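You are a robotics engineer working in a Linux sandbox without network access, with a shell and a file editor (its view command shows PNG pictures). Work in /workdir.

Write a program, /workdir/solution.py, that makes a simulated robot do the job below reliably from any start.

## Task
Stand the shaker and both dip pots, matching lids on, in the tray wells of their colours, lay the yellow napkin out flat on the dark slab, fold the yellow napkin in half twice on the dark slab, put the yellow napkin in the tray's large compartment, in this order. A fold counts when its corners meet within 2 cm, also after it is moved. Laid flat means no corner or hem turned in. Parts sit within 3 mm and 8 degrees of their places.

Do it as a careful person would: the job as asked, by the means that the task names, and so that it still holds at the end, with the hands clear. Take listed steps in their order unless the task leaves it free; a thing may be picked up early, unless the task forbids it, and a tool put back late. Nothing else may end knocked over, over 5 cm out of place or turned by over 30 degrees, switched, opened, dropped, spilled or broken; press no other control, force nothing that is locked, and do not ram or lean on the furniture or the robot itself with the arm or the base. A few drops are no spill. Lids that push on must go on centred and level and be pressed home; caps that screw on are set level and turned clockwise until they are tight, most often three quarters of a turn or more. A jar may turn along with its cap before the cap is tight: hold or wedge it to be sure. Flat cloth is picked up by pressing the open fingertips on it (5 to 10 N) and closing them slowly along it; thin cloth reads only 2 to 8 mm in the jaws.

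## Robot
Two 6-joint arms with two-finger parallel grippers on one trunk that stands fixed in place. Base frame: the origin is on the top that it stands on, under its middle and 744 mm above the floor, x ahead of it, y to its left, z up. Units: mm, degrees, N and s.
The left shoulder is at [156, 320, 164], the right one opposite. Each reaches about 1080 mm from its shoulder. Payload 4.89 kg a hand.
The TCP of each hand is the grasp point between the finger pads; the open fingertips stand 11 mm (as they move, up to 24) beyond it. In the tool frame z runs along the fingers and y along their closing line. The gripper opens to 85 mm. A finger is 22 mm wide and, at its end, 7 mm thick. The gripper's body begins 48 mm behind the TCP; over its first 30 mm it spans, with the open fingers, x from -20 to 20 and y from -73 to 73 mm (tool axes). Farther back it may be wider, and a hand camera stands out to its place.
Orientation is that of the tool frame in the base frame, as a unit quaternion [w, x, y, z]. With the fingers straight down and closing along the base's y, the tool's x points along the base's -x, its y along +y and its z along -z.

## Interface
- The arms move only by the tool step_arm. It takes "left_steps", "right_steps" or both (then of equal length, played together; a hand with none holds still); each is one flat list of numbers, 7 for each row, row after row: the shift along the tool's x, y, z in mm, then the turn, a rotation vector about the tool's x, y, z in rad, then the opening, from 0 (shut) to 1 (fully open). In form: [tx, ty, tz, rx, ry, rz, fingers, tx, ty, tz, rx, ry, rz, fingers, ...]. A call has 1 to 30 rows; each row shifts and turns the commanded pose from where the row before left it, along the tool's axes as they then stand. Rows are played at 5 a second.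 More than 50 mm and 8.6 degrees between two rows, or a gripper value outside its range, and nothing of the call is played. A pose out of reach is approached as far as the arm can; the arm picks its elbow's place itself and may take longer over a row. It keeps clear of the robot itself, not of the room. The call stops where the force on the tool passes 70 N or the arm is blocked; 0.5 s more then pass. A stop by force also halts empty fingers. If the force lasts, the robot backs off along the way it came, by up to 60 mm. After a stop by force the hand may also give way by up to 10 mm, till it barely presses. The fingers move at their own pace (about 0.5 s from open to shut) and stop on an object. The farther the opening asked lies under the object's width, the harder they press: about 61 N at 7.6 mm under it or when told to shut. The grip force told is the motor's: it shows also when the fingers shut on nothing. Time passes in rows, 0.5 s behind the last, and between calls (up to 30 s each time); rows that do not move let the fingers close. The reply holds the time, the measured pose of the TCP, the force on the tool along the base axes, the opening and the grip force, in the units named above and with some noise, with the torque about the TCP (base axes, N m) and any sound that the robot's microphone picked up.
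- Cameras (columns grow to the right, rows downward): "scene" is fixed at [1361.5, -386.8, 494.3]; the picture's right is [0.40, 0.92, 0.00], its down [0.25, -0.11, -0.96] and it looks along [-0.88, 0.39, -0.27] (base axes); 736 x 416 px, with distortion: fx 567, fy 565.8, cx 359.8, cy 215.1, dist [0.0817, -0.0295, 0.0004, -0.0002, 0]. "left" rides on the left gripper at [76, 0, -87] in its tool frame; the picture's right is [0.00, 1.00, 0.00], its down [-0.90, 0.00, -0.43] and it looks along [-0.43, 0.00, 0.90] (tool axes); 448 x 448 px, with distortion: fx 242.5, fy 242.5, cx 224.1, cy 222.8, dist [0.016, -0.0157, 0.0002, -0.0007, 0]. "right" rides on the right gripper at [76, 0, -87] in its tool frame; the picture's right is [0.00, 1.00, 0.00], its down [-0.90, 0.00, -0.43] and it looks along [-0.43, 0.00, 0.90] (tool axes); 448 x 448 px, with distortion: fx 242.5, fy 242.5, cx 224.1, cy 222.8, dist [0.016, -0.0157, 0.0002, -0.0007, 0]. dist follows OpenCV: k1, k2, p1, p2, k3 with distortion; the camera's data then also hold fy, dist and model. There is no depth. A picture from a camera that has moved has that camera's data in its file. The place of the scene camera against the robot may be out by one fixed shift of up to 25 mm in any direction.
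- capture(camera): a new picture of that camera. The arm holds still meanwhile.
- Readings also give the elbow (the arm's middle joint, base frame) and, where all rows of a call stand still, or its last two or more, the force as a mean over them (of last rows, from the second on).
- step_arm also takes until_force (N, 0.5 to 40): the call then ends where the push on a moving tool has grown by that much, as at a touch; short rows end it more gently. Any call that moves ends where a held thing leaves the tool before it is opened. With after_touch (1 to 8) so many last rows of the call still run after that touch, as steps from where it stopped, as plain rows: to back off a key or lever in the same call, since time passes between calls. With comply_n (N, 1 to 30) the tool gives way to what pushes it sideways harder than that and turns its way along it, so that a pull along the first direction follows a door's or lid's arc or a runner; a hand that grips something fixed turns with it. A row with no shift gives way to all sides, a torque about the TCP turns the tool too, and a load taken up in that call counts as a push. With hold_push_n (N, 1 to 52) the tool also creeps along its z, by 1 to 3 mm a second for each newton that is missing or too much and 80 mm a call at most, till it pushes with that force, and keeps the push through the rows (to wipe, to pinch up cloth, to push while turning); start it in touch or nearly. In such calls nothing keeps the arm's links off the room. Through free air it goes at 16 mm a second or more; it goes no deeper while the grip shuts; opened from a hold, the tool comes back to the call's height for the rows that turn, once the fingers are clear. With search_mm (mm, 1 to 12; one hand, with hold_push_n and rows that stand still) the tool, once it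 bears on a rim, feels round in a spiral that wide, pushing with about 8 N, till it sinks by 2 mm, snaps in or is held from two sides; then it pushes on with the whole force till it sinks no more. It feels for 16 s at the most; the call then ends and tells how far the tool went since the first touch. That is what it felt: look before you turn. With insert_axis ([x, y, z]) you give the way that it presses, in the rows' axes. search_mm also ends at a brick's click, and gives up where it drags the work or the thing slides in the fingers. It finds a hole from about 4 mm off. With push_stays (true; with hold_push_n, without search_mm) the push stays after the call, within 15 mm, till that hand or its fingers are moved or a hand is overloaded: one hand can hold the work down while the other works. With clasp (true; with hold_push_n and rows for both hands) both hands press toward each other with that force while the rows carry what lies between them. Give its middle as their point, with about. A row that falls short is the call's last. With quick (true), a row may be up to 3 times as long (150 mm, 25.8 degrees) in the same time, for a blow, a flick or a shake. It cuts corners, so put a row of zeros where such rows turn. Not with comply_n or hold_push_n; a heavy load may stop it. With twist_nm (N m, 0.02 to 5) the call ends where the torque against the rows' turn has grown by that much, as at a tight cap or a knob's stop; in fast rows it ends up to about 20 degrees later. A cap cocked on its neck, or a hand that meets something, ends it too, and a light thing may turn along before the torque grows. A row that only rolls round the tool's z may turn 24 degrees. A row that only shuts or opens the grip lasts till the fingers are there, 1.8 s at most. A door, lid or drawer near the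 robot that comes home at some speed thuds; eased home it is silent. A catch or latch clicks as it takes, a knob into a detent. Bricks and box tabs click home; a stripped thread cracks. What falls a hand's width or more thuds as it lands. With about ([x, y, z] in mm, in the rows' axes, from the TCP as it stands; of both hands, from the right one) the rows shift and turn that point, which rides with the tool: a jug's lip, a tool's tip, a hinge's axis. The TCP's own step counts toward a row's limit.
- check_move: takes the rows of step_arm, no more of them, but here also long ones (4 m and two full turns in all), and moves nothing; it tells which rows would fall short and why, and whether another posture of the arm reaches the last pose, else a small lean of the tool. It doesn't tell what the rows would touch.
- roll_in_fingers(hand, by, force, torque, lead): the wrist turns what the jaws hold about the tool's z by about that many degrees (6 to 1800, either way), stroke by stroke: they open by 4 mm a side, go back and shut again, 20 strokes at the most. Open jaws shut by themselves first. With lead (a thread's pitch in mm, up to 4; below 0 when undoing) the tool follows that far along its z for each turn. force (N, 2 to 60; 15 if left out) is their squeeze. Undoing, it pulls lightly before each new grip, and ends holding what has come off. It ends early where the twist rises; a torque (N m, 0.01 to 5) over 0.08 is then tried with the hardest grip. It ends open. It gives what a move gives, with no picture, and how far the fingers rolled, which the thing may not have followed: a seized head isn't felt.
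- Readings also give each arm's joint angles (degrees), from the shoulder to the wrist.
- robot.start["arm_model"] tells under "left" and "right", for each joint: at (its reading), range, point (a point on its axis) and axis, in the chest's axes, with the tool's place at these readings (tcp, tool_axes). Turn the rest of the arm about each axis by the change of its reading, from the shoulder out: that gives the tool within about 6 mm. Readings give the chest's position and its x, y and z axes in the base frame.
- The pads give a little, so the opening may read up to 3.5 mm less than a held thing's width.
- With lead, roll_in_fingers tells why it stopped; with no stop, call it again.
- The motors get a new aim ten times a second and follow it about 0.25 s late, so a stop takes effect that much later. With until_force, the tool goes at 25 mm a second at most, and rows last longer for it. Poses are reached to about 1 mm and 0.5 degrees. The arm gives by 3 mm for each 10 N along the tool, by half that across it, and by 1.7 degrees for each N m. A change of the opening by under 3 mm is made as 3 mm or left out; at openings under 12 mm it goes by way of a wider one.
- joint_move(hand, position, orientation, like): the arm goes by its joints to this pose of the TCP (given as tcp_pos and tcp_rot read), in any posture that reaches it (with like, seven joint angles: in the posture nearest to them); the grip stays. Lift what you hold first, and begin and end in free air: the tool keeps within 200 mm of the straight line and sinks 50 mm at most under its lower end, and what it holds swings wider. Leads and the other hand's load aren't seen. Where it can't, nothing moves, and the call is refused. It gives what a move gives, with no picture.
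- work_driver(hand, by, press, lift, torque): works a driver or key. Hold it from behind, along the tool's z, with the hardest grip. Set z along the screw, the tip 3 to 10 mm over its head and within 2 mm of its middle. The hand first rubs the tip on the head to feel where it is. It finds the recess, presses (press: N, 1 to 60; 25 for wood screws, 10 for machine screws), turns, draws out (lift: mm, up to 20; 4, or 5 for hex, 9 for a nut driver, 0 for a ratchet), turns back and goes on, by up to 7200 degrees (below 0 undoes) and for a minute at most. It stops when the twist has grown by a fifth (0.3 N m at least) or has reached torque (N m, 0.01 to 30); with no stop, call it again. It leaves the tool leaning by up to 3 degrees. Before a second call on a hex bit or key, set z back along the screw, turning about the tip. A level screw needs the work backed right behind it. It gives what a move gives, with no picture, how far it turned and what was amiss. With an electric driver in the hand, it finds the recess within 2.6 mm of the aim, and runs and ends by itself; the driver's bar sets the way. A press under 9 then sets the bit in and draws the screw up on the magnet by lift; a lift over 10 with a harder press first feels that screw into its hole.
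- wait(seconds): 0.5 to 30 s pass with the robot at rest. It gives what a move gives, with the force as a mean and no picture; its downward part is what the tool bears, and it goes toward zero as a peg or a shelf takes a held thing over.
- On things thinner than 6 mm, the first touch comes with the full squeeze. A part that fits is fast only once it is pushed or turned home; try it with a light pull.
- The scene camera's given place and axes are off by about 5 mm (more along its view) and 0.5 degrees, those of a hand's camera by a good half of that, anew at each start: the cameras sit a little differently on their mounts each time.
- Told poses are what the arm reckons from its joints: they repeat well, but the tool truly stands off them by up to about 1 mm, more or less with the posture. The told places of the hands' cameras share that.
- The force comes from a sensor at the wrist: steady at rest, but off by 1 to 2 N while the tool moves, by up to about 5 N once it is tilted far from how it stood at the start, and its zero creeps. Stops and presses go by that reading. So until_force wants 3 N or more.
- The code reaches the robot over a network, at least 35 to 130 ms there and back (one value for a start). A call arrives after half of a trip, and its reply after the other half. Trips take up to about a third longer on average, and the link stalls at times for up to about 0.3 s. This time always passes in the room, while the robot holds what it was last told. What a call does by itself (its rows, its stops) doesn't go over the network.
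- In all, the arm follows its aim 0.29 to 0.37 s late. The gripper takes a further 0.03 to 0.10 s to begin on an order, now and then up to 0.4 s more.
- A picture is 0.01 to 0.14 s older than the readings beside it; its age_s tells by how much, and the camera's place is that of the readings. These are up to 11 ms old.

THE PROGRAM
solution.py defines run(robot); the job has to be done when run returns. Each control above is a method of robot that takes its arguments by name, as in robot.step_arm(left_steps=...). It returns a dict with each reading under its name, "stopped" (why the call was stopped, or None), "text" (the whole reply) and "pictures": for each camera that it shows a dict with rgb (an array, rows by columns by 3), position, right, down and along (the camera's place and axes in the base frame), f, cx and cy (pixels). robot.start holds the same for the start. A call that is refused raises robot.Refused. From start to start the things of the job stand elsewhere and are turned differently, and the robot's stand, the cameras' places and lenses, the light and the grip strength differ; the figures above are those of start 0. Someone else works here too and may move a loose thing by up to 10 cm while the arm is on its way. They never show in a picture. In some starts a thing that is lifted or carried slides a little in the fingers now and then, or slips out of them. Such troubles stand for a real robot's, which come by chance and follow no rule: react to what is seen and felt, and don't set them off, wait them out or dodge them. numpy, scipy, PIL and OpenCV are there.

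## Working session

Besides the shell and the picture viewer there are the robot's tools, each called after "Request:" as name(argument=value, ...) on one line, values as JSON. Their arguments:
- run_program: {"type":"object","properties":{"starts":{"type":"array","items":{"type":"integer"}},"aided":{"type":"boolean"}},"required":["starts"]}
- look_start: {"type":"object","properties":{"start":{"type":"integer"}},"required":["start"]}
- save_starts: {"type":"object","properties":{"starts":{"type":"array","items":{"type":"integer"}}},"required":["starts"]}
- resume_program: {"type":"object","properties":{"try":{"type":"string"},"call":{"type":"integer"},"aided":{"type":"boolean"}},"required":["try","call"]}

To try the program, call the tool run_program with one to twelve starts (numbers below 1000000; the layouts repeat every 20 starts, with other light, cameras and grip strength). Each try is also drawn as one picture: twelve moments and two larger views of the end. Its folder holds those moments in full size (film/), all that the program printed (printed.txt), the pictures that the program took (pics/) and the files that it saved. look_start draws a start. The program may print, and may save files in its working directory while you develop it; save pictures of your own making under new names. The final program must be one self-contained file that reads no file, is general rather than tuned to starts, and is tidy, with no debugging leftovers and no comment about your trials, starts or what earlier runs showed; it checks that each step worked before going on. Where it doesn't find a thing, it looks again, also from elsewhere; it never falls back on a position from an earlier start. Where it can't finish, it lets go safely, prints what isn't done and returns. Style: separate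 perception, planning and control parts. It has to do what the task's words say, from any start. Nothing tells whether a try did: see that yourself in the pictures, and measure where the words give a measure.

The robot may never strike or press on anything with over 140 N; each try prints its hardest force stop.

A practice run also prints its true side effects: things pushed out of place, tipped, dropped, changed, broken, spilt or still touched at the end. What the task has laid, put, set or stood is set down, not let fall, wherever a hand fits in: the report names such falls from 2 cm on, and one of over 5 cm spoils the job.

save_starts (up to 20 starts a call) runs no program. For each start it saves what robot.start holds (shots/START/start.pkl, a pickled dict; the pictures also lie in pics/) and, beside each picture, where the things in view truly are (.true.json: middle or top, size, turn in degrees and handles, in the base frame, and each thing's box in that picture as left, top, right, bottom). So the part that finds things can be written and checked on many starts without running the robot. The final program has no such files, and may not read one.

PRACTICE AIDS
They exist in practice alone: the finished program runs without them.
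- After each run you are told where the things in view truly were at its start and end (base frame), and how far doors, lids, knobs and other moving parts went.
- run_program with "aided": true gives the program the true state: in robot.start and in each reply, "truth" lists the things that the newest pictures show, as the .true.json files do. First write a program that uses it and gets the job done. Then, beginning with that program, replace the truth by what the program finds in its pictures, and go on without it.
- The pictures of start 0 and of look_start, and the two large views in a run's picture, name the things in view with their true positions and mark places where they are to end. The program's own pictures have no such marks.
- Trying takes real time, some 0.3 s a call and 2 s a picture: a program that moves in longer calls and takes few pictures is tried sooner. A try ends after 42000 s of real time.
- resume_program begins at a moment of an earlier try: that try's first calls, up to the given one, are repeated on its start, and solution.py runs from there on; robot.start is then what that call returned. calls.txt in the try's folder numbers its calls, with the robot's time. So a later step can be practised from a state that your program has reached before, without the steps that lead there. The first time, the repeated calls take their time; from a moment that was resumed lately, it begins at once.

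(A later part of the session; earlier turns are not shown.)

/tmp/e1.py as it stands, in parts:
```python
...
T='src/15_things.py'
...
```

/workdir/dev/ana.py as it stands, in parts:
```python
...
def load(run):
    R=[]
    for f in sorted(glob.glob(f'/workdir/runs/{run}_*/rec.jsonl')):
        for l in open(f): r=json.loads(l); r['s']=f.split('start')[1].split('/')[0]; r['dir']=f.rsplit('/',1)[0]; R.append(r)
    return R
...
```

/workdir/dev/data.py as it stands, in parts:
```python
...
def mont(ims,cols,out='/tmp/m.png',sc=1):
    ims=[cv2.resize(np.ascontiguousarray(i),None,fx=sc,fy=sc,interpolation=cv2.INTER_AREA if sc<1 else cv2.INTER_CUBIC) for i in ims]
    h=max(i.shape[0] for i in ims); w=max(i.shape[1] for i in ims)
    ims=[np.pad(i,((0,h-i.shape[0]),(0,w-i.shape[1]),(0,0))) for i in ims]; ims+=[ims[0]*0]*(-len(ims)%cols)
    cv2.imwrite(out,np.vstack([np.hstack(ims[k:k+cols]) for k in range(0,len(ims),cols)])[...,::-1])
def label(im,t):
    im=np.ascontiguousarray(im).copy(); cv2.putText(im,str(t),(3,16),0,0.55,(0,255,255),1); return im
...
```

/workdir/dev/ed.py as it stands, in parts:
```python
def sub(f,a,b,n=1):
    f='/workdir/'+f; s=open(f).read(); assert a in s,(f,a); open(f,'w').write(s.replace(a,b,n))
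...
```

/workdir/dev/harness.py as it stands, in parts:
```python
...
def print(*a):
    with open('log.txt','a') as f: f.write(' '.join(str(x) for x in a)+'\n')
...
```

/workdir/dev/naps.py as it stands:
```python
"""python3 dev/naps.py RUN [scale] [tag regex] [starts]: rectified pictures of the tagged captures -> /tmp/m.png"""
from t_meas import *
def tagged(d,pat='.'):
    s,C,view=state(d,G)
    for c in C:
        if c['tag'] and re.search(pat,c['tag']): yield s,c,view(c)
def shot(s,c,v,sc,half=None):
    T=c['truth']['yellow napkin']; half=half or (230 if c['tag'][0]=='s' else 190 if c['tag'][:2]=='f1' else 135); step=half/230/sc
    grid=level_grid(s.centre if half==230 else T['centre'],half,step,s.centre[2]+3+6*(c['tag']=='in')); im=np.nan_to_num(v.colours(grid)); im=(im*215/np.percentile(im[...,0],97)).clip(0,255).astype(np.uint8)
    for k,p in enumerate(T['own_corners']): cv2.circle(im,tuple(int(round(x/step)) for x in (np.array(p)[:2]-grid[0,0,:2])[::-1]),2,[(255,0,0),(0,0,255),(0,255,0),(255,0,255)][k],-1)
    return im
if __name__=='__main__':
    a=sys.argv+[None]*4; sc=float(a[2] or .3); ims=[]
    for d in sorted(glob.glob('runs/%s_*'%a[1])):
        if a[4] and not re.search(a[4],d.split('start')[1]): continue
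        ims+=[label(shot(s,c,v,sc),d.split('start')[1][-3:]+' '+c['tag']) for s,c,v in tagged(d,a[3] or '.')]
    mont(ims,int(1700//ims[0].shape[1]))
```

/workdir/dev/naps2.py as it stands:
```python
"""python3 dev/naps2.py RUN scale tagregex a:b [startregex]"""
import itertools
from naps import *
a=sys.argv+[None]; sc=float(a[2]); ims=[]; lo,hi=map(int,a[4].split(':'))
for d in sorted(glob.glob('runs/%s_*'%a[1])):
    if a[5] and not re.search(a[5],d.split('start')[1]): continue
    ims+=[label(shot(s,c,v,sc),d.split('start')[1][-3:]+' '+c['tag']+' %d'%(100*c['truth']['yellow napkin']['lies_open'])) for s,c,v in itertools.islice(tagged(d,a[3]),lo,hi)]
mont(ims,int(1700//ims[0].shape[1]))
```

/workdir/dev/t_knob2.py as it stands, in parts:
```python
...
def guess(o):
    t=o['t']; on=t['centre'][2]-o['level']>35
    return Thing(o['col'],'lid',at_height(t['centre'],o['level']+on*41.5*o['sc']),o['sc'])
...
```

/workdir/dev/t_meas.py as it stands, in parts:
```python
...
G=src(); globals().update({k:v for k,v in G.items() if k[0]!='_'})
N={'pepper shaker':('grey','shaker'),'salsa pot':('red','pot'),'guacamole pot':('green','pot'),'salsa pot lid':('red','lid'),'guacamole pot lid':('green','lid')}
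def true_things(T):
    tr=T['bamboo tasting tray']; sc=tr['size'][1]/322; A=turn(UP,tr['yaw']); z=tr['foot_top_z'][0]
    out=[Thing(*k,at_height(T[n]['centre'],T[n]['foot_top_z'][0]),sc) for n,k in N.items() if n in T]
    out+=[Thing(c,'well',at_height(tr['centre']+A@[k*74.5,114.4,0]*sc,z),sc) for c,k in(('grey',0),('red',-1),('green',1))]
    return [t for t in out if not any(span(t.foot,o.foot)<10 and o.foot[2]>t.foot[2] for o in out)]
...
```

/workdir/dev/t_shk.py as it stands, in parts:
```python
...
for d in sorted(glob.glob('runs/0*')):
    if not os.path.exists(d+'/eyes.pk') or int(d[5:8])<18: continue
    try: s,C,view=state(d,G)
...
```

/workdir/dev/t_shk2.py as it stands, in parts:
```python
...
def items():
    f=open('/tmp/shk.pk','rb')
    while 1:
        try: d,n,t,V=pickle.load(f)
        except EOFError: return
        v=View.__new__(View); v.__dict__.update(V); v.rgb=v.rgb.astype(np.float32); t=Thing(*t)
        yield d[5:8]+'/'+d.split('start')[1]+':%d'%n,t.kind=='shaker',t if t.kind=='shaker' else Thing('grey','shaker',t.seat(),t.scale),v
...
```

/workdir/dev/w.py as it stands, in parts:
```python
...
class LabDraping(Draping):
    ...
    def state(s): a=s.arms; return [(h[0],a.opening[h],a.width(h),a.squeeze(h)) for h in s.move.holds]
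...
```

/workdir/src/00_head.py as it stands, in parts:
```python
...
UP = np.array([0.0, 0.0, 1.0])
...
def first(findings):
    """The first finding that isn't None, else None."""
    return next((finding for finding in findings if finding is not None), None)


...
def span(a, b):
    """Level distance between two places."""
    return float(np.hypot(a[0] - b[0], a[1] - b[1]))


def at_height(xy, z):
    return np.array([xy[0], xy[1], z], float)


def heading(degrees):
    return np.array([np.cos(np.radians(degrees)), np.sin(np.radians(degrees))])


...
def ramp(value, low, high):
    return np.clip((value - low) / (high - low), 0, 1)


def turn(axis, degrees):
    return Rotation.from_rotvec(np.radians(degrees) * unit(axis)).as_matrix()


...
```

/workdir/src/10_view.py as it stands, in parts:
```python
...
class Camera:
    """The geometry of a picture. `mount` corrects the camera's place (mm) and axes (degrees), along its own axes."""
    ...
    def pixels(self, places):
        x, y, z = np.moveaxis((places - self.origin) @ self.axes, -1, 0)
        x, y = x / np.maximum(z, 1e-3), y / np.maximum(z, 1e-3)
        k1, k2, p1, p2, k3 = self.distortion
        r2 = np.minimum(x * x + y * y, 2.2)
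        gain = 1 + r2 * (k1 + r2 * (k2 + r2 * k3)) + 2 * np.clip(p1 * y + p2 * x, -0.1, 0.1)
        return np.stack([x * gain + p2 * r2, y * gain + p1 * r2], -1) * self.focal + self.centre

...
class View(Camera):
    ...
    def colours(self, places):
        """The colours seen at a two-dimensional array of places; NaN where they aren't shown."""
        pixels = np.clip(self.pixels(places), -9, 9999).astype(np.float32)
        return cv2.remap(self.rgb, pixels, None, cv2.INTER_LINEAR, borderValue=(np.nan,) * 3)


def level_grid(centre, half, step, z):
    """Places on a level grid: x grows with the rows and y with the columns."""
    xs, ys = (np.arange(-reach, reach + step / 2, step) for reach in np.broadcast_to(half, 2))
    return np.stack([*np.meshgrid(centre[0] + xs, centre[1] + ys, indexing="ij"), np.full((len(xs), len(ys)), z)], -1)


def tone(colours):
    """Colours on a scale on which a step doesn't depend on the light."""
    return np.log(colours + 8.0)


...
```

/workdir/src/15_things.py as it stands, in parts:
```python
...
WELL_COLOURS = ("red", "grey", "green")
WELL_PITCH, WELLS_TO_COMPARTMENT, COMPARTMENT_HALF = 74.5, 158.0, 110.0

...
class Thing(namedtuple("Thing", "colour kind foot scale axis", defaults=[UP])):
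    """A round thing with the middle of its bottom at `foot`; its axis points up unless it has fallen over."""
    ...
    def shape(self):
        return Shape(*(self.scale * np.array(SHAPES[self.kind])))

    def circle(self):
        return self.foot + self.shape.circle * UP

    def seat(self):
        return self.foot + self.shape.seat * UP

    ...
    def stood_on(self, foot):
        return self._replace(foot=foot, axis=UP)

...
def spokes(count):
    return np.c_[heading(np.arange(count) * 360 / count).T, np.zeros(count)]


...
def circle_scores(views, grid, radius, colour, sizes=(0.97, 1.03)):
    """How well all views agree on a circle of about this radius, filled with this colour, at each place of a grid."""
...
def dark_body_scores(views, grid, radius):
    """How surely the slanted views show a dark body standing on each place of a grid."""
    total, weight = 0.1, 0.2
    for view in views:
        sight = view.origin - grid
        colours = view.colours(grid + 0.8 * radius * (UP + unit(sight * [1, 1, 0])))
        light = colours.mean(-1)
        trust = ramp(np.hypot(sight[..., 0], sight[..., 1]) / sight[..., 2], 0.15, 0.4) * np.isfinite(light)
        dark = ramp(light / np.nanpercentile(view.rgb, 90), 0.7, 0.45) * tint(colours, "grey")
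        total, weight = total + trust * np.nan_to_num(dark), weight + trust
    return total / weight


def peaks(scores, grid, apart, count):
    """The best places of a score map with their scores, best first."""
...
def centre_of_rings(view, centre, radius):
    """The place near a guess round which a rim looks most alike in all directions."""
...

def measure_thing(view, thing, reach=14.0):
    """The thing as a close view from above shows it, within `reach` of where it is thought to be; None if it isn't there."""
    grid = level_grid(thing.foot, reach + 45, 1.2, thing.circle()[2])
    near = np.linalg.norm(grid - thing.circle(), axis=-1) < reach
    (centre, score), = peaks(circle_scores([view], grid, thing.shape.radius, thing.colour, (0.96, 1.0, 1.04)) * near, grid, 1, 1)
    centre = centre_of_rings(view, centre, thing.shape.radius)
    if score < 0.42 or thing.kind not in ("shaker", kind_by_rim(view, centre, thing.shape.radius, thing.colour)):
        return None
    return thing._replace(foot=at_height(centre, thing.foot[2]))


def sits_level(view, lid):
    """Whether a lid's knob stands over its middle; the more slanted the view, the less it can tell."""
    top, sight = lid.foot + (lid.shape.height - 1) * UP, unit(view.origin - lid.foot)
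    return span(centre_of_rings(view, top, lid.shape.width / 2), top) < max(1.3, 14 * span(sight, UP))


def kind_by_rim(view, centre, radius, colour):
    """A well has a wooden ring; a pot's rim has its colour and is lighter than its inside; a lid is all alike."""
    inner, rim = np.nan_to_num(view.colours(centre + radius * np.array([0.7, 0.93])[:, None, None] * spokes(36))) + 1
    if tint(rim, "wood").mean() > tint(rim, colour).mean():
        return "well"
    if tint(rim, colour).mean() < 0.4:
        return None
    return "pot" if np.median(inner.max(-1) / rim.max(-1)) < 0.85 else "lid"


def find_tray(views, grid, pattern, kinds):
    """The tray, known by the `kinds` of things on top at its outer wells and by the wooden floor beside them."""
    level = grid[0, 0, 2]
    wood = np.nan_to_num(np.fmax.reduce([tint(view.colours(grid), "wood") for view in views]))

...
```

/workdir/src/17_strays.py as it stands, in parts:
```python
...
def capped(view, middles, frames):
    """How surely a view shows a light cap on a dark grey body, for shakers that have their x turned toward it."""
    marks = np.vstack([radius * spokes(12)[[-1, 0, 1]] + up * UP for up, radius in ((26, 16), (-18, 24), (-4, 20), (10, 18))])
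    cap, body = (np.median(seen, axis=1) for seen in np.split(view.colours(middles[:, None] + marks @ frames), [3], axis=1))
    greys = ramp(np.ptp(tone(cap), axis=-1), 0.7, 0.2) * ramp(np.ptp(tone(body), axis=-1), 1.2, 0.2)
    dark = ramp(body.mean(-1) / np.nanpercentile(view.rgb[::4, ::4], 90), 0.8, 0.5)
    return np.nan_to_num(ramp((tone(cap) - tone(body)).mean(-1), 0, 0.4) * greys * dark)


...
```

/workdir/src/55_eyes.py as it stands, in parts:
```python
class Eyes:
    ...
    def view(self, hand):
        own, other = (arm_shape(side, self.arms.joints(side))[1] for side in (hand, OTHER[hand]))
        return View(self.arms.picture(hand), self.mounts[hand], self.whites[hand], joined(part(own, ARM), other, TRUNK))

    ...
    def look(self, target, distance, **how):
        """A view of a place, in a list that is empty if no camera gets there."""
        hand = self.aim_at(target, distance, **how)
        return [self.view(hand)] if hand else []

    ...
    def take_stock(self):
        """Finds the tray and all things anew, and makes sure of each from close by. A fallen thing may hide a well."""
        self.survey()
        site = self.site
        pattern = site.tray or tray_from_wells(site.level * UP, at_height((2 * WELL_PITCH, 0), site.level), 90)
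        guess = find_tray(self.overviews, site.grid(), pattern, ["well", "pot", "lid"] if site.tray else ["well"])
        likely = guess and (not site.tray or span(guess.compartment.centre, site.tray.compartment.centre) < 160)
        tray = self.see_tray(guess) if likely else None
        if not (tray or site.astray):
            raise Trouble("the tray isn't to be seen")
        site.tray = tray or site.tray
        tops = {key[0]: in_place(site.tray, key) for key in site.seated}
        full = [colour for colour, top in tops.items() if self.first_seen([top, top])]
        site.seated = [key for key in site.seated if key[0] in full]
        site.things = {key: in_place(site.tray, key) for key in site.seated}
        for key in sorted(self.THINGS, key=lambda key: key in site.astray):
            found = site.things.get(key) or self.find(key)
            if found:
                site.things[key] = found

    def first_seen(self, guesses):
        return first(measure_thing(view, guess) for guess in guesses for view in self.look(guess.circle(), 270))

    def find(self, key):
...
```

View /tmp/m.png

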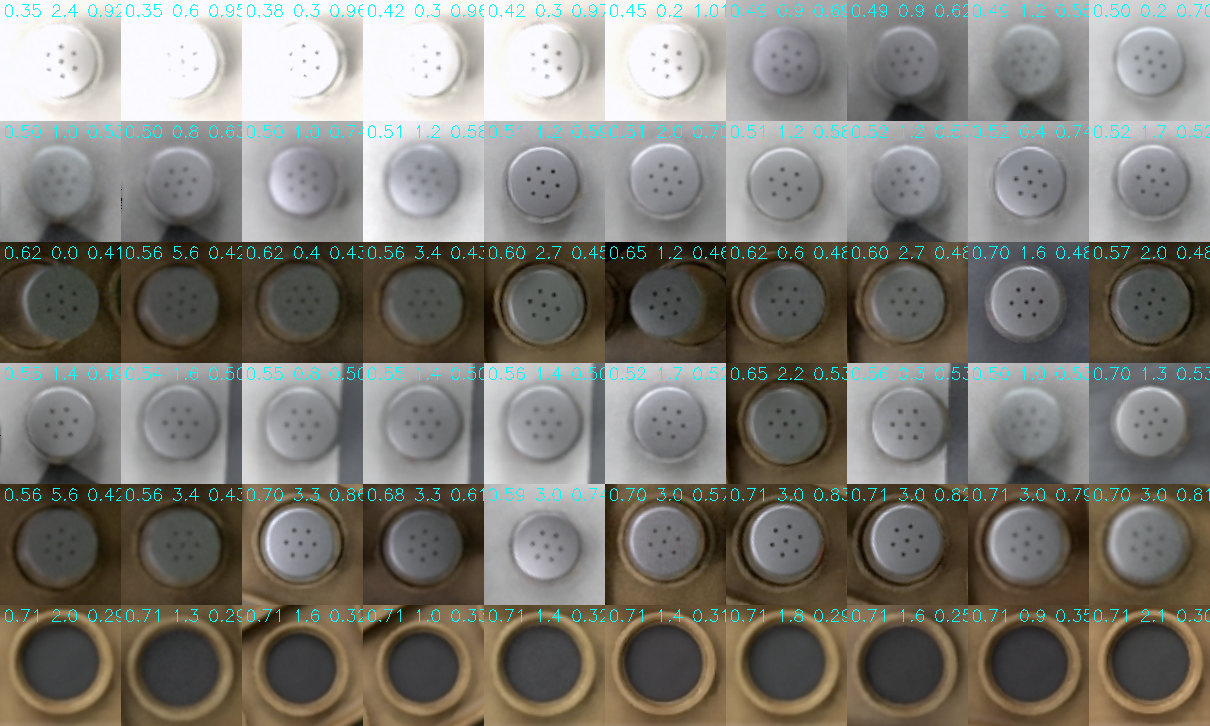

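```bash
cd /workdir; cat > dev/t_shk3.py <<'E'
from t_shk2 import *
def holes(view,thing,reach,ring,sig=1.2):
    grid=level_grid(thing.foot,reach+12,0.5,thing.foot[2]+thing.shape.height)
    light=np.nan_to_num(tone(view.colours(grid)).mean(-1))
    dots=cv2.GaussianBlur(light,(0,0),4)-cv2.GaussianBlur(light,(0,0),1)
    patch=level_grid((0,0),10.5,0.5,0)[:,:,None]
    best=[]
    for yaw in range(0,60,6):
        H=np.vstack([np.zeros(3),ring*thing.scale*spokes(6)@turn(UP,yaw)])
        pat=np.exp(-(np.linalg.norm(patch-H,axis=-1).min(-1)/sig)**2/2).astype(np.float32)
        best.append(cv2.matchTemplate(dots,pat,cv2.TM_CCOEFF_NORMED))
    (c,s),=peaks(np.max(best,0),grid[21:-21,21:-21],1,1); return c,s
R=[];rng=np.random.default_rng(0)
for name,real,t,v in items():
    r=[holes(v,t,14,k) for k in(6.9,7.3,7.7)]; c,s=r[1]; off=t.stood_on(t.foot+at_height(heading(rng.uniform(0,360))*rng.uniform(35,120),0))
    R.append((name,real,*[x[1] for x in r],span(c,t.foot),holes(v,off,14,7.3)[1],span(centre_of_rings(v,at_height(c,t.circle()[2]),t.shape.radius),c)))
for real in(1,0):
    A=np.array([r[2:] for r in R if r[1]==real]); print(real,len(A)); print(np.nanpercentile(A,[0,1,2,5,25,50,75,95,99,100],axis=0).round(2).T)
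print(sorted([r for r in R if r[1]],key=lambda r:r[3])[:4])
E
time python3 dev/t_shk3.py
```

```text
1 499
[[0.68 0.74 0.75 0.76 0.8  0.83 0.85 0.88 0.9  0.92]
 [0.71 0.78 0.79 0.8  0.84 0.87 0.9  0.93 0.95 0.97]
 [0.69 0.75 0.76 0.77 0.82 0.84 0.87 0.9  0.93 0.94]
 [0.   0.   0.   0.   0.5  0.71 1.   1.58 2.06 3.  ]
 [0.   0.22 0.28 0.29 0.33 0.35 0.38 0.45 1.   1.  ]
 [0.   0.56 0.57 0.72 0.89 1.17 1.44 1.89 2.26 5.64]]
0 268
[[ 0.25  0.26  0.26  0.27  0.29  0.3   0.33  0.37  0.39  0.48]
 [ 0.24  0.25  0.25  0.26  0.28  0.3   0.31  0.35  0.38  0.46]
 [ 0.25  0.25  0.25  0.25  0.27  0.29  0.3   0.33  0.37  0.44]
 [ 0.    0.5   0.5   1.    2.05  9.12 11.6  13.81 19.67 20.55]
 [ 0.26  0.27  0.28  0.29  0.33  0.35  0.38  0.43  1.    1.  ]
 [ 0.2   0.26  0.4   0.63  1.52  4.84  5.78  6.94  7.92  7.92]]
[('041/2718:47', True, np.float32(0.6762115), np.float32(0.7133777), np.float32(0.68882596), 0.7071067811865476, np.float32(0.32581404), 0.2828427124746029), ('041/2718:83', True, np.float32(0.6829997), np.float32(0.72863495), np.float32(0.70962626), 1.118033988749895, np.float32(0.30546886), 1.0000000000000226), ('041/2718:30', True, np.float32(0.6985339), np.float32(0.7306602), np.float32(0.69919884), 1.118033988749895, np.float32(0.38665903), 1.0000000000000226), ('019/5:21', True, np.float32(0.72690475), np.float32(0.76047117), np.float32(0.75401914), 0.5, np.float32(0.3723081), 1.0)]
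real	0m37.657s
user	0m34.374s
sys	0m3.755s
```

```bash
cd /workdir; cat dev/ed.py; cp -r src dev/old/src16; python3 - <<'E'
import sys; sys.path.insert(0,'dev')
from ed import *
f='src/15_things.py'
s=open(f).read()
a=s.index('def measure_thing'); b=s.index('def sits_level')
s=s[:a]+'''def measure_thing(view, thing, reach=14.0):
    """The thing as a close view from above shows it, within `reach` of where it is thought to be; None if it isn't there."""
    centre = (cap_centre if thing.kind == "shaker" else rim_centre)(view, thing, reach)
    return None if centre is None else thing._replace(foot=at_height(centre, thing.foot[2]))


def rim_centre(view, thing, reach):
    """The middle of a pot, a lid or a well, known by its round rim and its colours."""
    grid = level_grid(thing.foot, reach + 45, 1.2, thing.circle()[2])
    near = np.linalg.norm(grid - thing.circle(), axis=-1) < reach
    (centre, score), = peaks(circle_scores([view], grid, thing.shape.radius, thing.colour, (0.96, 1.0, 1.04)) * near, grid, 1, 1)
    centre = centre_of_rings(view, centre, thing.shape.radius)
    return centre if score > 0.42 and kind_by_rim(view, centre, thing.shape.radius, thing.colour) == thing.kind else None


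def cap_centre(view, shaker, reach):
    """The middle of the shaker's cap, known by its seven holes."""
    grid = level_grid(shaker.foot, reach + 12, 0.5, shaker.foot[2] + shaker.shape.height)
    light = tone(view.colours(grid)).mean(-1)
    specks = np.nan_to_num(cv2.GaussianBlur(light, (17, 17), 4) - cv2.GaussianBlur(light, (5, 5), 1))
    patch, fits = level_grid((0, 0), 10.5, 0.5, 0)[:, :, None], []
    for yaw in range(0, 60, 6):
        holes = np.vstack([np.zeros(3), CAP_HOLE_PITCH * shaker.scale * spokes(6) @ turn(UP, yaw)])
        pattern = np.exp(-((patch - holes) ** 2).sum(-1) / 2.9).sum(-1)
        fits.append(cv2.filter2D(specks, -1, (pattern - pattern.mean()) / pattern.std() / pattern.size))
    scores = np.max(fits, axis=0) / np.sqrt(cv2.blur(specks ** 2, pattern.shape) + 1e-5)
    (centre, score), = peaks(scores * (np.linalg.norm((grid - shaker.foot)[..., :2], axis=-1) < reach), grid, 1, 1)
    return centre if score > 0.58 else None


'''+s[b:]
s=s.replace('''WELL_PITCH, WELLS_TO_COMPARTMENT, COMPARTMENT_HALF = 74.5, 158.0, 110.0''','''WELL_PITCH, WELLS_TO_COMPARTMENT, COMPARTMENT_HALF, CAP_HOLE_PITCH = 74.5, 158.0, 110.0, 7.3''')
open(f,'w').write(s)
E
sed -n '/^def grip_line/,/^$/p' src/40_plan.py
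cat > dev/t_shk4.py <<'E'
from t_meas import *
R=[];rng=np.random.default_rng(0); pk=G['peaks']; last=[0]
def peaks2(*a): r=pk(*a); last[0]=r[0][1]; return r
G['peaks']=peaks2
for d in sorted(glob.glob('runs/0*')):
    if not os.path.exists(d+'/eyes.pk') or int(d[5:8])<18: continue
    s,C,view=state(d,G); T={}
    for c in C:
        T.update(c['truth'])
        if 'bamboo tasting tray' not in T or c['n']<14: continue
        cam=Camera(c['pic'])
        for t in true_things(T):
            nm=[n for n,k in N.items() if k==t.key]
            if nm and (nm[0] not in c['truth'] or T[nm[0]]['tilt']>3): continue
            ray=t.circle()-cam.origin; px=cam.pixels(t.circle()); ob=np.hypot(*ray[:2])/-ray[2]
            if abs(px[0]-224)<12 and 20<px[1]<330 and np.linalg.norm(ray)<345 and ob<.8 and c['read'][c['cam']+'_width']>80:
                v=view(c); m=measure_thing(v,t); sc=last[0]; off=0
                if t.colour=='grey':
                    measure_thing(v,Thing('grey','shaker',t.foot+at_height(heading(rng.uniform(0,360))*rng.uniform(25,120),0) if nm else t.seat(),t.scale)); off=last[0]
                R.append((d[5:8]+'/'+d.split('start')[1]+':%d'%c['n'],t.key,ob,np.linalg.norm(ray),sc,span(m.foot,t.foot) if m else np.nan,off))
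pickle.dump(R,open('/tmp/shk4.pk','wb'))
for key in sorted({r[1] for r in R}):
  for lo,hi in((0,.33),(.33,.8)):
    S=[r for r in R if r[1]==key and lo<=r[2]<hi]; A=np.array([r[2:] for r in S])
    if len(S): print(key,hi,len(S),'dist',A[:,1].max().round(),'score',np.percentile(A[:,2],[0,1,5,50]).round(2),'err',np.nanpercentile(A[:,3],[50,95,100]).round(1),'off',np.percentile(A[:,4],[50,99,100]).round(2),'fail',np.isnan(A[:,3]).sum(),[r[0] for r in S if np.isnan(r[5])][:5])
E
time python3 dev/t_shk4.py
```

```text
def sub(f,a,b,n=1):
    f='/workdir/'+f; s=open(f).read(); assert a in s,(f,a); open(f,'w').write(s.replace(a,b,n))
def cut(f,a,b,new):
    f='/workdir/'+f; s=open(f).read(); i=s.index(a); j=s.index(b,i) if b else len(s); open(f,'w').write(s[:i]+new+s[j:])
def grip_line(thing, rot, level):
    """The poses by which a hand comes down on a thing: to look at it, over it, just clear of it and holding it.

('green', 'lid') 0.33 607 dist 339.0 score [0.56 0.59 0.61 0.65] err [0.8 3.2 5. ] off [0. 0. 0.] fail 0 []
('green', 'lid') 0.8 132 dist 341.0 score [0.52 0.53 0.55 0.62] err [1.2 5.4 6.7] off [0. 0. 0.] fail 0 []
('green', 'pot') 0.33 639 dist 296.0 score [0.5  0.64 0.66 0.7 ] err [0.7 1.6 2.6] off [0. 0. 0.] fail 0 []
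('green', 'pot') 0.8 123 dist 321.0 score [0.47 0.59 0.63 0.67] err [0.9 1.7 2.6] off [0. 0. 0.] fail 1 ['040/2667:382']
('green', 'well') 0.33 200 dist 337.0 score [0.   0.19 0.57 0.65] err [1.7 3.2 3.8] off [0. 0. 0.] fail 3 ['040/2667:332', '040/2667:344', '041/2729:46']
('green', 'well') 0.8 50 dist 343.0 score [0.   0.   0.   0.21] err [1.4 2.8 3.1] off [0. 0. 0.] fail 30 ['040/2656:46', '040/2656:47', '040/2656:48', '040/2667:49', '040/2667:50']
('grey', 'shaker') 0.33 623 dist 273.0 score [0.69 0.77 0.79 0.85] err [0.7 1.6 3. ] off [0.31 0.42 0.46] fail 0 []
('grey', 'shaker') 0.8 95 dist 333.0 score [0.   0.   0.26 0.84] err [0.7 1.5 2.1] off [0.3  0.41 0.44] fail 8 ['019/0:22', '037/2047:72', '039/2616:24', '039/2616:54', '041/2718:70']
('grey', 'well') 0.33 622 dist 327.0 score [0.37 0.38 0.4  0.63] err [1.  2.3 4.5] off [0.29 0.37 0.41] fail 52 ['039/2421:68', '039/2421:75', '039/2421:76', '039/2421:82', '039/2421:90']
('grey', 'well') 0.8 253 dist 343.0 score [0.27 0.31 0.37 0.51] err [1.3 2.1 4.2] off [0.33 0.4  0.41] fail 54 ['039/2637:146', '040/2652:47', '040/2652:48', '040/2652:64', '040/2652:66']
('red', 'lid') 0.33 607 dist 343.0 score [0.54 0.59 0.63 0.68] err [0.6 1.9 5.3] off [0. 0. 0.] fail 0 []
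('red', 'lid') 0.8 120 dist 344.0 score [0.51 0.53 0.56 0.64] err [1.4 4.  6.8] off [0. 0. 0.] fail 0 []
('red', 'pot') 0.33 568 dist 311.0 score [0.61 0.64 0.66 0.71] err [0.7 1.7 3.2] off [0. 0. 0.] fail 0 []
('red', 'pot') 0.8 147 dist 329.0 score [0.59 0.6  0.62 0.68] err [0.9 2.  2.7] off [0. 0. 0.] fail 1 ['040/2670:69']
('red', 'well') 0.33 157 dist 336.0 score [0.41 0.44 0.62 0.67] err [0.9 1.9 2.2] off [0. 0. 0.] fail 2 ['039/2549:123', '040/2642:69']
('red', 'well') 0.8 34 dist 343.0 score [0.03 0.04 0.04 0.62] err [1.2 2.9 3.1] off [0. 0. 0.] fail 15 ['039/2549:141', '040/2642:70', '040/2642:71', '040/2642:72', '040/2663:65']
real	8m45.300s
user	7m57.861s
sys	0m19.863s
```

```bash
cd /workdir; cat > dev/t_shk5.py <<'E'
from t_meas import *
from collections import Counter
R=pickle.load(open('/tmp/shk4.pk','rb')); F=[r for r in R if np.isnan(r[5]) and r[1][0]=='grey']
print(Counter((r[0].split(':')[0],r[1][1]) for r in F))
seen=Counter(); ims=[]
for r in F:
    k=(r[0].split(':')[0],r[1]); seen[k]+=1
    if seen[k]>1: continue
    a,b=k[0].split('/'); d='runs/%s_start%s'%(a,b); s,C,view=state(d,G); T={}; n=int(r[0].split(':')[1])
    for c in C:
        T.update(c['truth'])
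        if c['n']==n: break
    t=[t for t in true_things(T) if t.key==r[1]][0]; im=np.nan_to_num(view(c).colours(level_grid(t.foot,45,0.6,t.circle()[2])))
    ims.append(label((np.clip(im/255,0,1)**.8*255).astype(np.uint8),'%s:%d %.2f %.2f'%(b,n,r[2],r[4])))
mont(ims,8)
E
python3 dev/t_shk5.py; sed -n '/^def grip_line/,/^def /p' src/40_plan.py
```

```text
Counter({('040/2652', 'well'): 60, ('039/2421', 'well'): 10, ('040/2661', 'well'): 10, ('039/2549', 'well'): 9, ('041/2715', 'well'): 4, ('041/2718', 'shaker'): 4, ('041/2737', 'well'): 4, ('040/2670', 'well'): 3, ('039/2616', 'shaker'): 2, ('041/2710', 'well'): 2, ('019/0', 'shaker'): 1, ('037/2047', 'shaker'): 1, ('039/2463', 'well'): 1, ('039/2637', 'well'): 1, ('040/2667', 'well'): 1, ('041/2731', 'well'): 1})
def grip_line(thing, rot, level):
    """The poses by which a hand comes down on a thing: to look at it, over it, just clear of it and holding it.

    `rot` is the hand's orientation once it holds the thing upright.
    """
    shape, lean = thing.shape, turn(np.cross(UP, thing.axis), np.degrees(np.arccos(thing.axis[2])))
    pad = thing.foot + (shape.tips + 11 * abs(rot[2, 0]) - 10 * rot[2, 2]) * thing.axis
    rot = lean @ rot
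    along = rot[:, 2]
    hold = pad - (tip_reach(shape.width) - 10) * along
    near = hold + 26 * UP
    sight = rot @ unit([np.clip(rot[2, 0] / along[2], -0.22, 0), 0, 1])
    lens_on_foot = thing.foot - rot @ CAMERA_MOUNT
    look = lens_on_foot - sight * max(255 + shape.tips, (lens_on_foot[2] - level - TRAVEL_HEIGHT - 35) / sight[2])
    return [Pose(place, rot) for place in (look, near + 55 * unit(UP - along), near, hold)]


def view_cone(pose, target):
```

View /tmp/m.png

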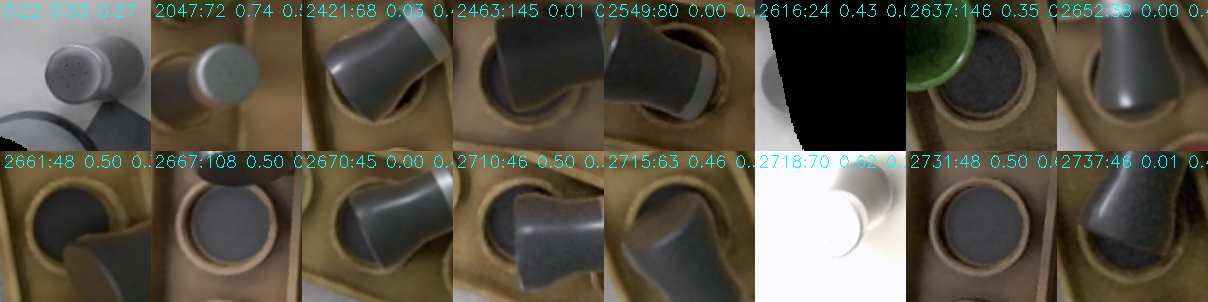

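```bash
cd /workdir; grep -n "^def first" -A4 src/00_head.py; python3 - <<'E'
import sys; sys.path.insert(0,'dev')
from ed import *
f='src/15_things.py'
sub(f,'''    centre = (cap_centre if thing.kind == "shaker" else rim_centre)(view, thing, reach)
''','''    centre = cap_centre(view, thing, reach) if thing.kind == "shaker" else None
    if centre is None:
        centre = rim_centre(view, thing, reach)
''')
sub(f,'''"""The middle of a pot, a lid or a well, known by its round rim and its colours."""''','''"""The middle of a thing, known by its round rim and its colours."""''')
sub(f,'''    """A well has a wooden ring; a pot's rim has its colour and is lighter than its inside; a lid is all alike."""
''','''    """A well has a wooden ring; a pot's rim is lighter than its inside; a lid is all alike; the shaker's cap may glare."""
''')
sub(f,'''        return None
    return "pot" if np''','''        return None
    if colour == "grey":
        return "shaker" if np.median(inner) > 0.8 * view.white_level() else None
    return "pot" if np''')
sub(f,"ramp(light / np.nanpercentile(view.rgb, 90), 0.7, 0.45)","ramp(light / view.white_level(), 0.7, 0.45)")
sub('src/17_strays.py',"np.nanpercentile(view.rgb[::4, ::4], 90)","view.white_level()")
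sub('src/10_view.py','''borderValue=(np.nan,) * 3)
''','''borderValue=(np.nan,) * 3)

    def white_level(self):
        return np.nanpercentile(self.rgb[::4, ::4], 90)
''')
f='src/55_eyes.py'
sub(f,'''        return first(measure_thing(view, guess) for guess in guesses for view in self.look(guess.circle(), 270))
''','''        """The first of some guessed things that a close look from above, or else one from aside, bears out."""
        return first(measure_thing(view, guess) for tilts in ((17, 32, 2), (32, 2, 17)) for guess in guesses
                     for view in self.look(guess.circle(), 270, tilts=tilts))
''')
sub(f,"self.first_seen([top, top])","self.first_seen([top])")
E
grep -n "nanpercentile" src/*.py; sed -n '/^class ClothPlanner/,$p' src/45_drape.py
```

```text
40:def first(findings):
41-    """The first finding that isn't None, else None."""
42-    return next((finding for finding in findings if finding is not None), None)
43-
44-
src/10_view.py:58:        return np.nanpercentile(self.rgb[::4, ::4], 90)
class ClothPlanner:
    """Chooses where the napkin is gripped and laid, and with which hands in which postures."""

    ENOUGH = 16.0
    HEM_DEPTH, TIP_OPENING = 36.5, 38.0
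    SCOOP_LEANS = (55, 40, 30)
    LONE_INSET, LONE_COST = 74.0, 35.0
    HEM_INSET, FOLD_INSETS, TIP_INSET, CORNER_INSET = 22.0, (20.0, 14.0), 60.0, 46.0

    def __init__(self, planner):
        self.planner, self.site = planner, planner.site

    def trailing(self, napkin, side, way):
        """The move that pinches up the top layer near the tip that lies some way, so that the napkin falls open."""
        ways = {way: 0.1 * abs(wrap(way - 90)) for way in range(0, 360, 45)}
        hang = np.sqrt(2) * side - self.TIP_INSET
        for place, yaw in napkin.tips(way, self.TIP_INSET):
            grasps = [Grasp(self.site.ground(place), yaw + off, 0, self.TIP_OPENING, hang) for off in (0, 180)]
            trail = self._choose(Trail, grasps, self._lays(side, 0, side / 2, ways, self._near(45)))
            if trail:
                return trail
        return None

    def spreading(self, napkin, side):
        """The move that pinches the napkin up along a stretch of hem that ends in a corner.

        It is laid down so that the other hem from that corner faces the table's front edge.
        """
        edges = [edge for edge in napkin.edges(50) if 0.4 * side < span(edge.start, edge.end) < 1.08 * side and edge.square.any()]
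        for edge in sorted(edges, key=lambda edge: -span(edge.start, edge.end) - 200 * edge.square.sum()):
            along = unit(edge.end - edge.start)
            insets = [np.interp(span(edge.start, edge.end), (200, 280), (32 if square else 13, 48)) for square in edge.square]
            ends = edge.start + insets[0] * along, edge.end - insets[1] * along
            grasp = self._edge_grasp(np.mean(ends, axis=0), bearing(along) - 90, span(*ends) / 2, self.HEM_DEPTH, side)
            ways = {way + off: 0.25 * abs(off) for way in np.array([90, -90])[edge.square] for off in range(-40, 41, 10)}
            spread = self._choose(Spread, [grasp], self._lays(side, side / 2, side / 2 - self.HEM_DEPTH, ways, self._near(45)))
            if spread:
                return spread
        return None

    def flattening(self, sheet):
        """The move that scoops the napkin up by both corners of a hem and lays it out, if it can with the same face up."""
        middle, side = self._on_brink(sheet.centre, sheet.yaw), sheet.length
        ways = {way + off: 0.3 * abs(off) + 0.05 * abs(way - 180) for way in (0, 90, 180, 270) for off in (0, 5, -5)}
        lays = self._lays(side, side, side / 2 - sheet.overhang, ways, self._near(12))
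        return first(self._choose(Flatten, self._scoops(middle, face, sheet.width / 2 - self.HEM_INSET, side - sheet.overhang), lays)
                     for face in (1, -1))

    def folding(self, sheet):
        """The move that turns the side that sticks out over onto the opposite one. At a pinch, one hand folds it again."""
        ahead, options = at_height(heading(sheet.yaw), 0), []
        both, one = (sheet.width / 2 - self.FOLD_INSETS[sheet.folds], 0, 0), (0, sheet.crease * (self.LONE_INSET - sheet.width / 2), self.LONE_COST)
        for half, aside, cost in (both, one) if sheet.folds else (both,):
            hinge = self.site.ground(sheet.place(sheet.length / 2, aside))
            middle, centre = self._on_brink(hinge, sheet.yaw), self.site.ground(sheet.place(0.75 * sheet.length, 0))
            end = 2 * hinge - middle + sheet.skew * np.cross(UP, ahead)
            options += [(grasp, Lay(end, 2 * sheet.yaw - grasp.yaw, centre, cost)) for grasp in self._scoops(middle, -1, half, span(middle, hinge))]
        return self._choose_among(Turnover, options)

    def stowing(self, sheet):
        """The move that takes the folded napkin by its four hems and lays it in the tray.

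        It is held nearer to the loose corners than to the crease, which is stiffer, so that neither side flops over.
        """
        (centre, yaw, _), hang = self.site.tray.compartment, sheet.length - sheet.overhang
        aside = sheet.crease * (self.CORNER_INSET - sheet.width / 2)
        middle = self._on_brink(sheet.place(0, aside), sheet.yaw)
        options = [(grasp, Lay(centre + turn(UP, way) @ [hang - sheet.length / 2, face * aside, 0], way, centre, 30 - 30 * face))
                   for face in (1, -1) for grasp in self._scoops(middle, face, 0, hang) for way in yaw + np.arange(0, 360, 90)]
        return first(self._choose_among(kind, options) for kind in (Stow, TightStow))

    def part_at_brink(self, napkin, side):
        """The sheet behind the stretch of cloth that lies across the table's front edge; its width may be 0."""
        yaw = self.site.slab.yaw
        place = self._on_brink(napkin.centre, yaw)[:2] + 3 * heading(yaw)
        right, left = napkin.chord(place, heading(yaw + 90))
        return Sheet(place + (left + right) / 2 * heading(yaw + 90), yaw, side, left - right)

    def sticks_out(self, sheet):
        """Whether a sheet's side sticks out over the table's front edge as far as a scoop needs."""
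        slab = self.site.slab
        ends = np.array([sheet.place(sheet.overhang, share * sheet.width) for share in (-0.4, 0.4)])
        return abs((ends - slab.centre[:2]) @ heading(slab.yaw) - self.site.brink).max() < 13

    def sliding(self, sheets, then):
        """The move that slides the cloth till the side of one of some sheets sticks out.

        `then` plans the move to follow, which should have some reach to spare.
        """
        return first(self._choose_among(Slide, [option for sheet in sheets for option in self._slides(sheet, then, spare)])
                     for spare in (14, 0))

    def drawing(self, napkin, goal):
        """The move by which one hand draws the napkin, as it lies, till its middle is on a place."""
        way = goal[:2] - napkin.centre
        place = self.site.ground(napkin.centre + max(napkin.chord(napkin.centre, unit(way))[1] - 55, 0) * unit(way))
        grasp = Grasp(place, bearing(way) + 90, 0, 64, 0)
        return self._choose(Slide, [grasp], [Lay(place + at_height(way, 0), grasp.yaw, self.site.ground(goal), 0)])

    def _slides(self, sheet, then, spare):
        """The (grasp, lay) pairs that bring a sheet to the table's edge. While it turns, it should trail behind its crease."""
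        slab, grasp, ample = self.site.slab, self._press(sheet), sheet._replace(length=sheet.length + spare)
        swing = wrap(slab.yaw - sheet.yaw)
        offset = turn(UP, swing) @ at_height(grasp.middle[:2] - sheet.centre, 0)
        drawn = (grasp.middle - offset - slab.centre) @ slab.axes()[:, 1] + sheet.crease * sheet.length * abs(swing) / 180
        for aside in (-140, -100, -75, -50, -25, 0, 25, 50, 75, 100, 140):
            goal, on_slab = self._at_brink(sheet, drawn + aside), abs(drawn + aside) + sheet.width / 2 < slab.half
            following = abs(swing) < 135 and on_slab and then(self._at_brink(ample, drawn + aside))
            if following and then(goal):
                centre, pushed = at_height(goal.centre, self.site.level), max(-sheet.crease * aside, 0)
                yield grasp, Lay(centre + offset, grasp.yaw + swing, centre, 0.15 * abs(aside) + 0.3 * pushed - following.worth)

    def _press(self, sheet):
        """Where fingertips rest to slide a sheet: behind its hem, or on its crease, where the layers can't shift."""
        back, crease = sheet.overhang + 22, sheet.crease * (sheet.width / 2 - 8 - 6 * sheet.folds)
        place, yaw, half, opening = ((sheet.place(back, 0), 0, sheet.width / 2 - 30, 10),
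                                     (sheet.place(sheet.length / 2, crease), 90 * sheet.crease, sheet.length / 2 - back, 10),
                                     (sheet.place(back + 26, crease), 0, 0, 64))[sheet.folds]
        return Grasp(self.site.ground(place), sheet.yaw + yaw, half, opening, 0)

    def _at_brink(self, sheet, left):
        """A sheet as it lies with its side sticking out, so far to the left of the slab's middle."""
        slab = self.site.slab
        centre = slab.centre + slab.axes() @ [self.site.brink + sheet.overhang - sheet.length / 2, left, 0]
        return sheet._replace(centre=centre[:2], yaw=slab.yaw)

    def _scoops(self, middle, face, half, hang):
        """Grasps at the table's front edge, heading outward (face 1) or inward (-1)."""
        return [Grasp(middle, self.site.slab.yaw + 90 - 90 * face, half, FULL_OPENING, hang, lean=face * lean) for lean in self.SCOOP_LEANS]

    def _on_brink(self, place, yaw):
        """Where the line from a place along a heading crosses the table's front edge."""
        slab = self.site.slab
        way = (self.site.brink - (place[:2] - slab.centre[:2]) @ heading(slab.yaw)) / heading(yaw - slab.yaw)[0]
        return at_height(place[:2] + way * heading(yaw), self.site.level)

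    def _edge_grasp(self, place, yaw, half, depth, length):
        """One finger pins the cloth at a depth from its edge, and the other pushes the edge up to it."""
        opening = depth + 8
        return Grasp(self.site.ground(place - depth * heading(yaw)), yaw, half, opening, length - depth, ahead=opening / 2)

    @staticmethod
    def _near(best):
        """Places round one that lies so far ahead of the slab's middle, with their costs."""
        return {(best + ahead, left): 0.12 * np.hypot(ahead, left) for ahead in (0, 12, 24) for left in (0, 28, -28, 40, -40)}

    def _lays(self, depth, width, lead, ways, places):
        """Lays that leave a cloth of this size on the slab, its middle `lead` behind the hands.

        `ways` and `places` hold headings and places in the slab's frame, with their costs.
        """
        slab, lays = self.site.slab, []
        corners = np.array(list(itertools.product((-depth / 2, depth / 2), (-width / 2, width / 2), [0])))
        for way, place in itertools.product(ways, places):
            centre, axes = slab.centre + slab.axes() @ at_height(place, 0), turn(UP, slab.yaw + way)
            if slab.beyond(centre + corners @ axes.T).max() < -4:
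                lays.append(Lay(centre + lead * axes[:, 0], slab.yaw + way, centre, ways[way] + places[place]))
        return lays

    def _choose(self, kind, grasps, lays):
        return self._choose_among(kind, itertools.product(grasps, lays))

    def _choose_among(self, kind, options):
        """The best move of a kind with one of some (grasp, lay) pairs; None if there is none."""
        moves = [(lay.cost + 0.04 * abs(wrap(lay.yaw - grasp.yaw)) + 6 * rank - 1.5 * abs(grasp.lean), kind(grasp, lay, leans))
                 for (grasp, lay), (rank, leans) in itertools.product(options, enumerate(kind.LEANS))]
        best, most = None, -np.inf
        for cost, move in sorted(moves, key=lambda option: option[0]):
            if most > self.ENOUGH - cost - 6:
                break
            for hands in (HANDS, HANDS[::-1]) if move.grasp.half else zip(HANDS):
                worths = np.inf
                for phase in move.phases():
                    worths = np.minimum(worths, self._worths(hands, tuple(map(tuple, np.round(phase, 1)))) - cost)
                    if worths.max() <= most:
                        break
                if worths.max() > most and move.cloth_room(self.site) > 0:
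                    choice, most = np.unravel_index(worths.argmax(), worths.shape), worths.max()
                    best = move._replace(holds={hand: self._holds(hands, hand)[index] for hand, index in zip(hands, choice)}, worth=most)
        return best

    @staticmethod
    def _holds(hands, hand):
        """The holds that one of some hands, listed from left to right, can choose from."""
        return [Hold(len(hands) - 1 - 2 * hands.index(hand), *way) for way in itertools.product((90, -90), (0, 15, -15, 30, -30))]

    @functools.lru_cache(maxsize=9999)
    def _worths(self, hands, stances):
        """How well hands get through stances, with an axis for each hand's holds; minus infinity where they don't."""
        openings, rooms, links, costs = np.array(stances)[:, 6], [], [], []
        for hand in hands:
            holds = self._holds(hands, hand)
            postures = arm_joints(hand, stack([Move.poses(stances, hold) for hold in holds]))
            room = self.planner.room(hand, postures, openings, things=joined(self.site.obstacles(), self.site.tray_rims())).min(-1)
            room[(abs(np.diff(postures, axis=1)) > 100).any((1, 2))] = 0
            if len(hands) == 1 and room.max() > 1:
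                room[room > 1] = np.minimum(room[room > 1], self.planner.room_from_resting(hand, postures[room > 1]))
            rooms.append(room)
            links.append([arm_shape(hand, row, openings)[1] if free > 1 else None for row, free in zip(postures, room)])
            costs.append([(hold.tilt / 10) ** 2 for hold in holds])
        room = functools.reduce(np.minimum.outer, rooms)
        for a, b in np.argwhere(room > 1) if len(hands) == 2 else ():
            room[a, b] = min(room[a, b], mutual_room(links[0][a], links[1][b]).min(), stand_room(links[1][b], links[0][a]).min())
        return np.where(room > 1, np.minimum(room, self.ENOUGH), -np.inf) - functools.reduce(np.add.outer, np.array(costs))
```

```bash
cd /workdir; python3 dev/naps2.py 041 0.55 '^s' 0:14 2720; cat dev/t_sm.py
```

```text
import json,sys,glob
exec(''.join(open(f).read() for f in sorted(glob.glob('/workdir/src/*.py'))))
R=[json.loads(l) for l in open('/workdir/runs/%s/rec.jsonl'%sys.argv[1])]
for r in R:
    if r['judged']==1:
        nap=Napkin(np.array(r['outline'])); sl=Square(np.array(r['slab'][0]),*r['slab'][1:]); s=Sheet.of(nap,sl.yaw,r['side'])
        ends=np.array([s.place(s.overhang,k*s.width) for k in(-.4,.4)])
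        print(r['tag'],((ends-sl.centre[:2])@heading(sl.yaw)-r['brink']).round(),'yaw',round(s.yaw-sl.yaw,1),'left',round((s.centre-sl.centre[:2])@heading(sl.yaw+90)),'w',round(s.width),'skew',round(s.skew),'planned left',round((np.array(r['lay']['centre'])-sl.centre)@sl.axes()[:,1]))
```

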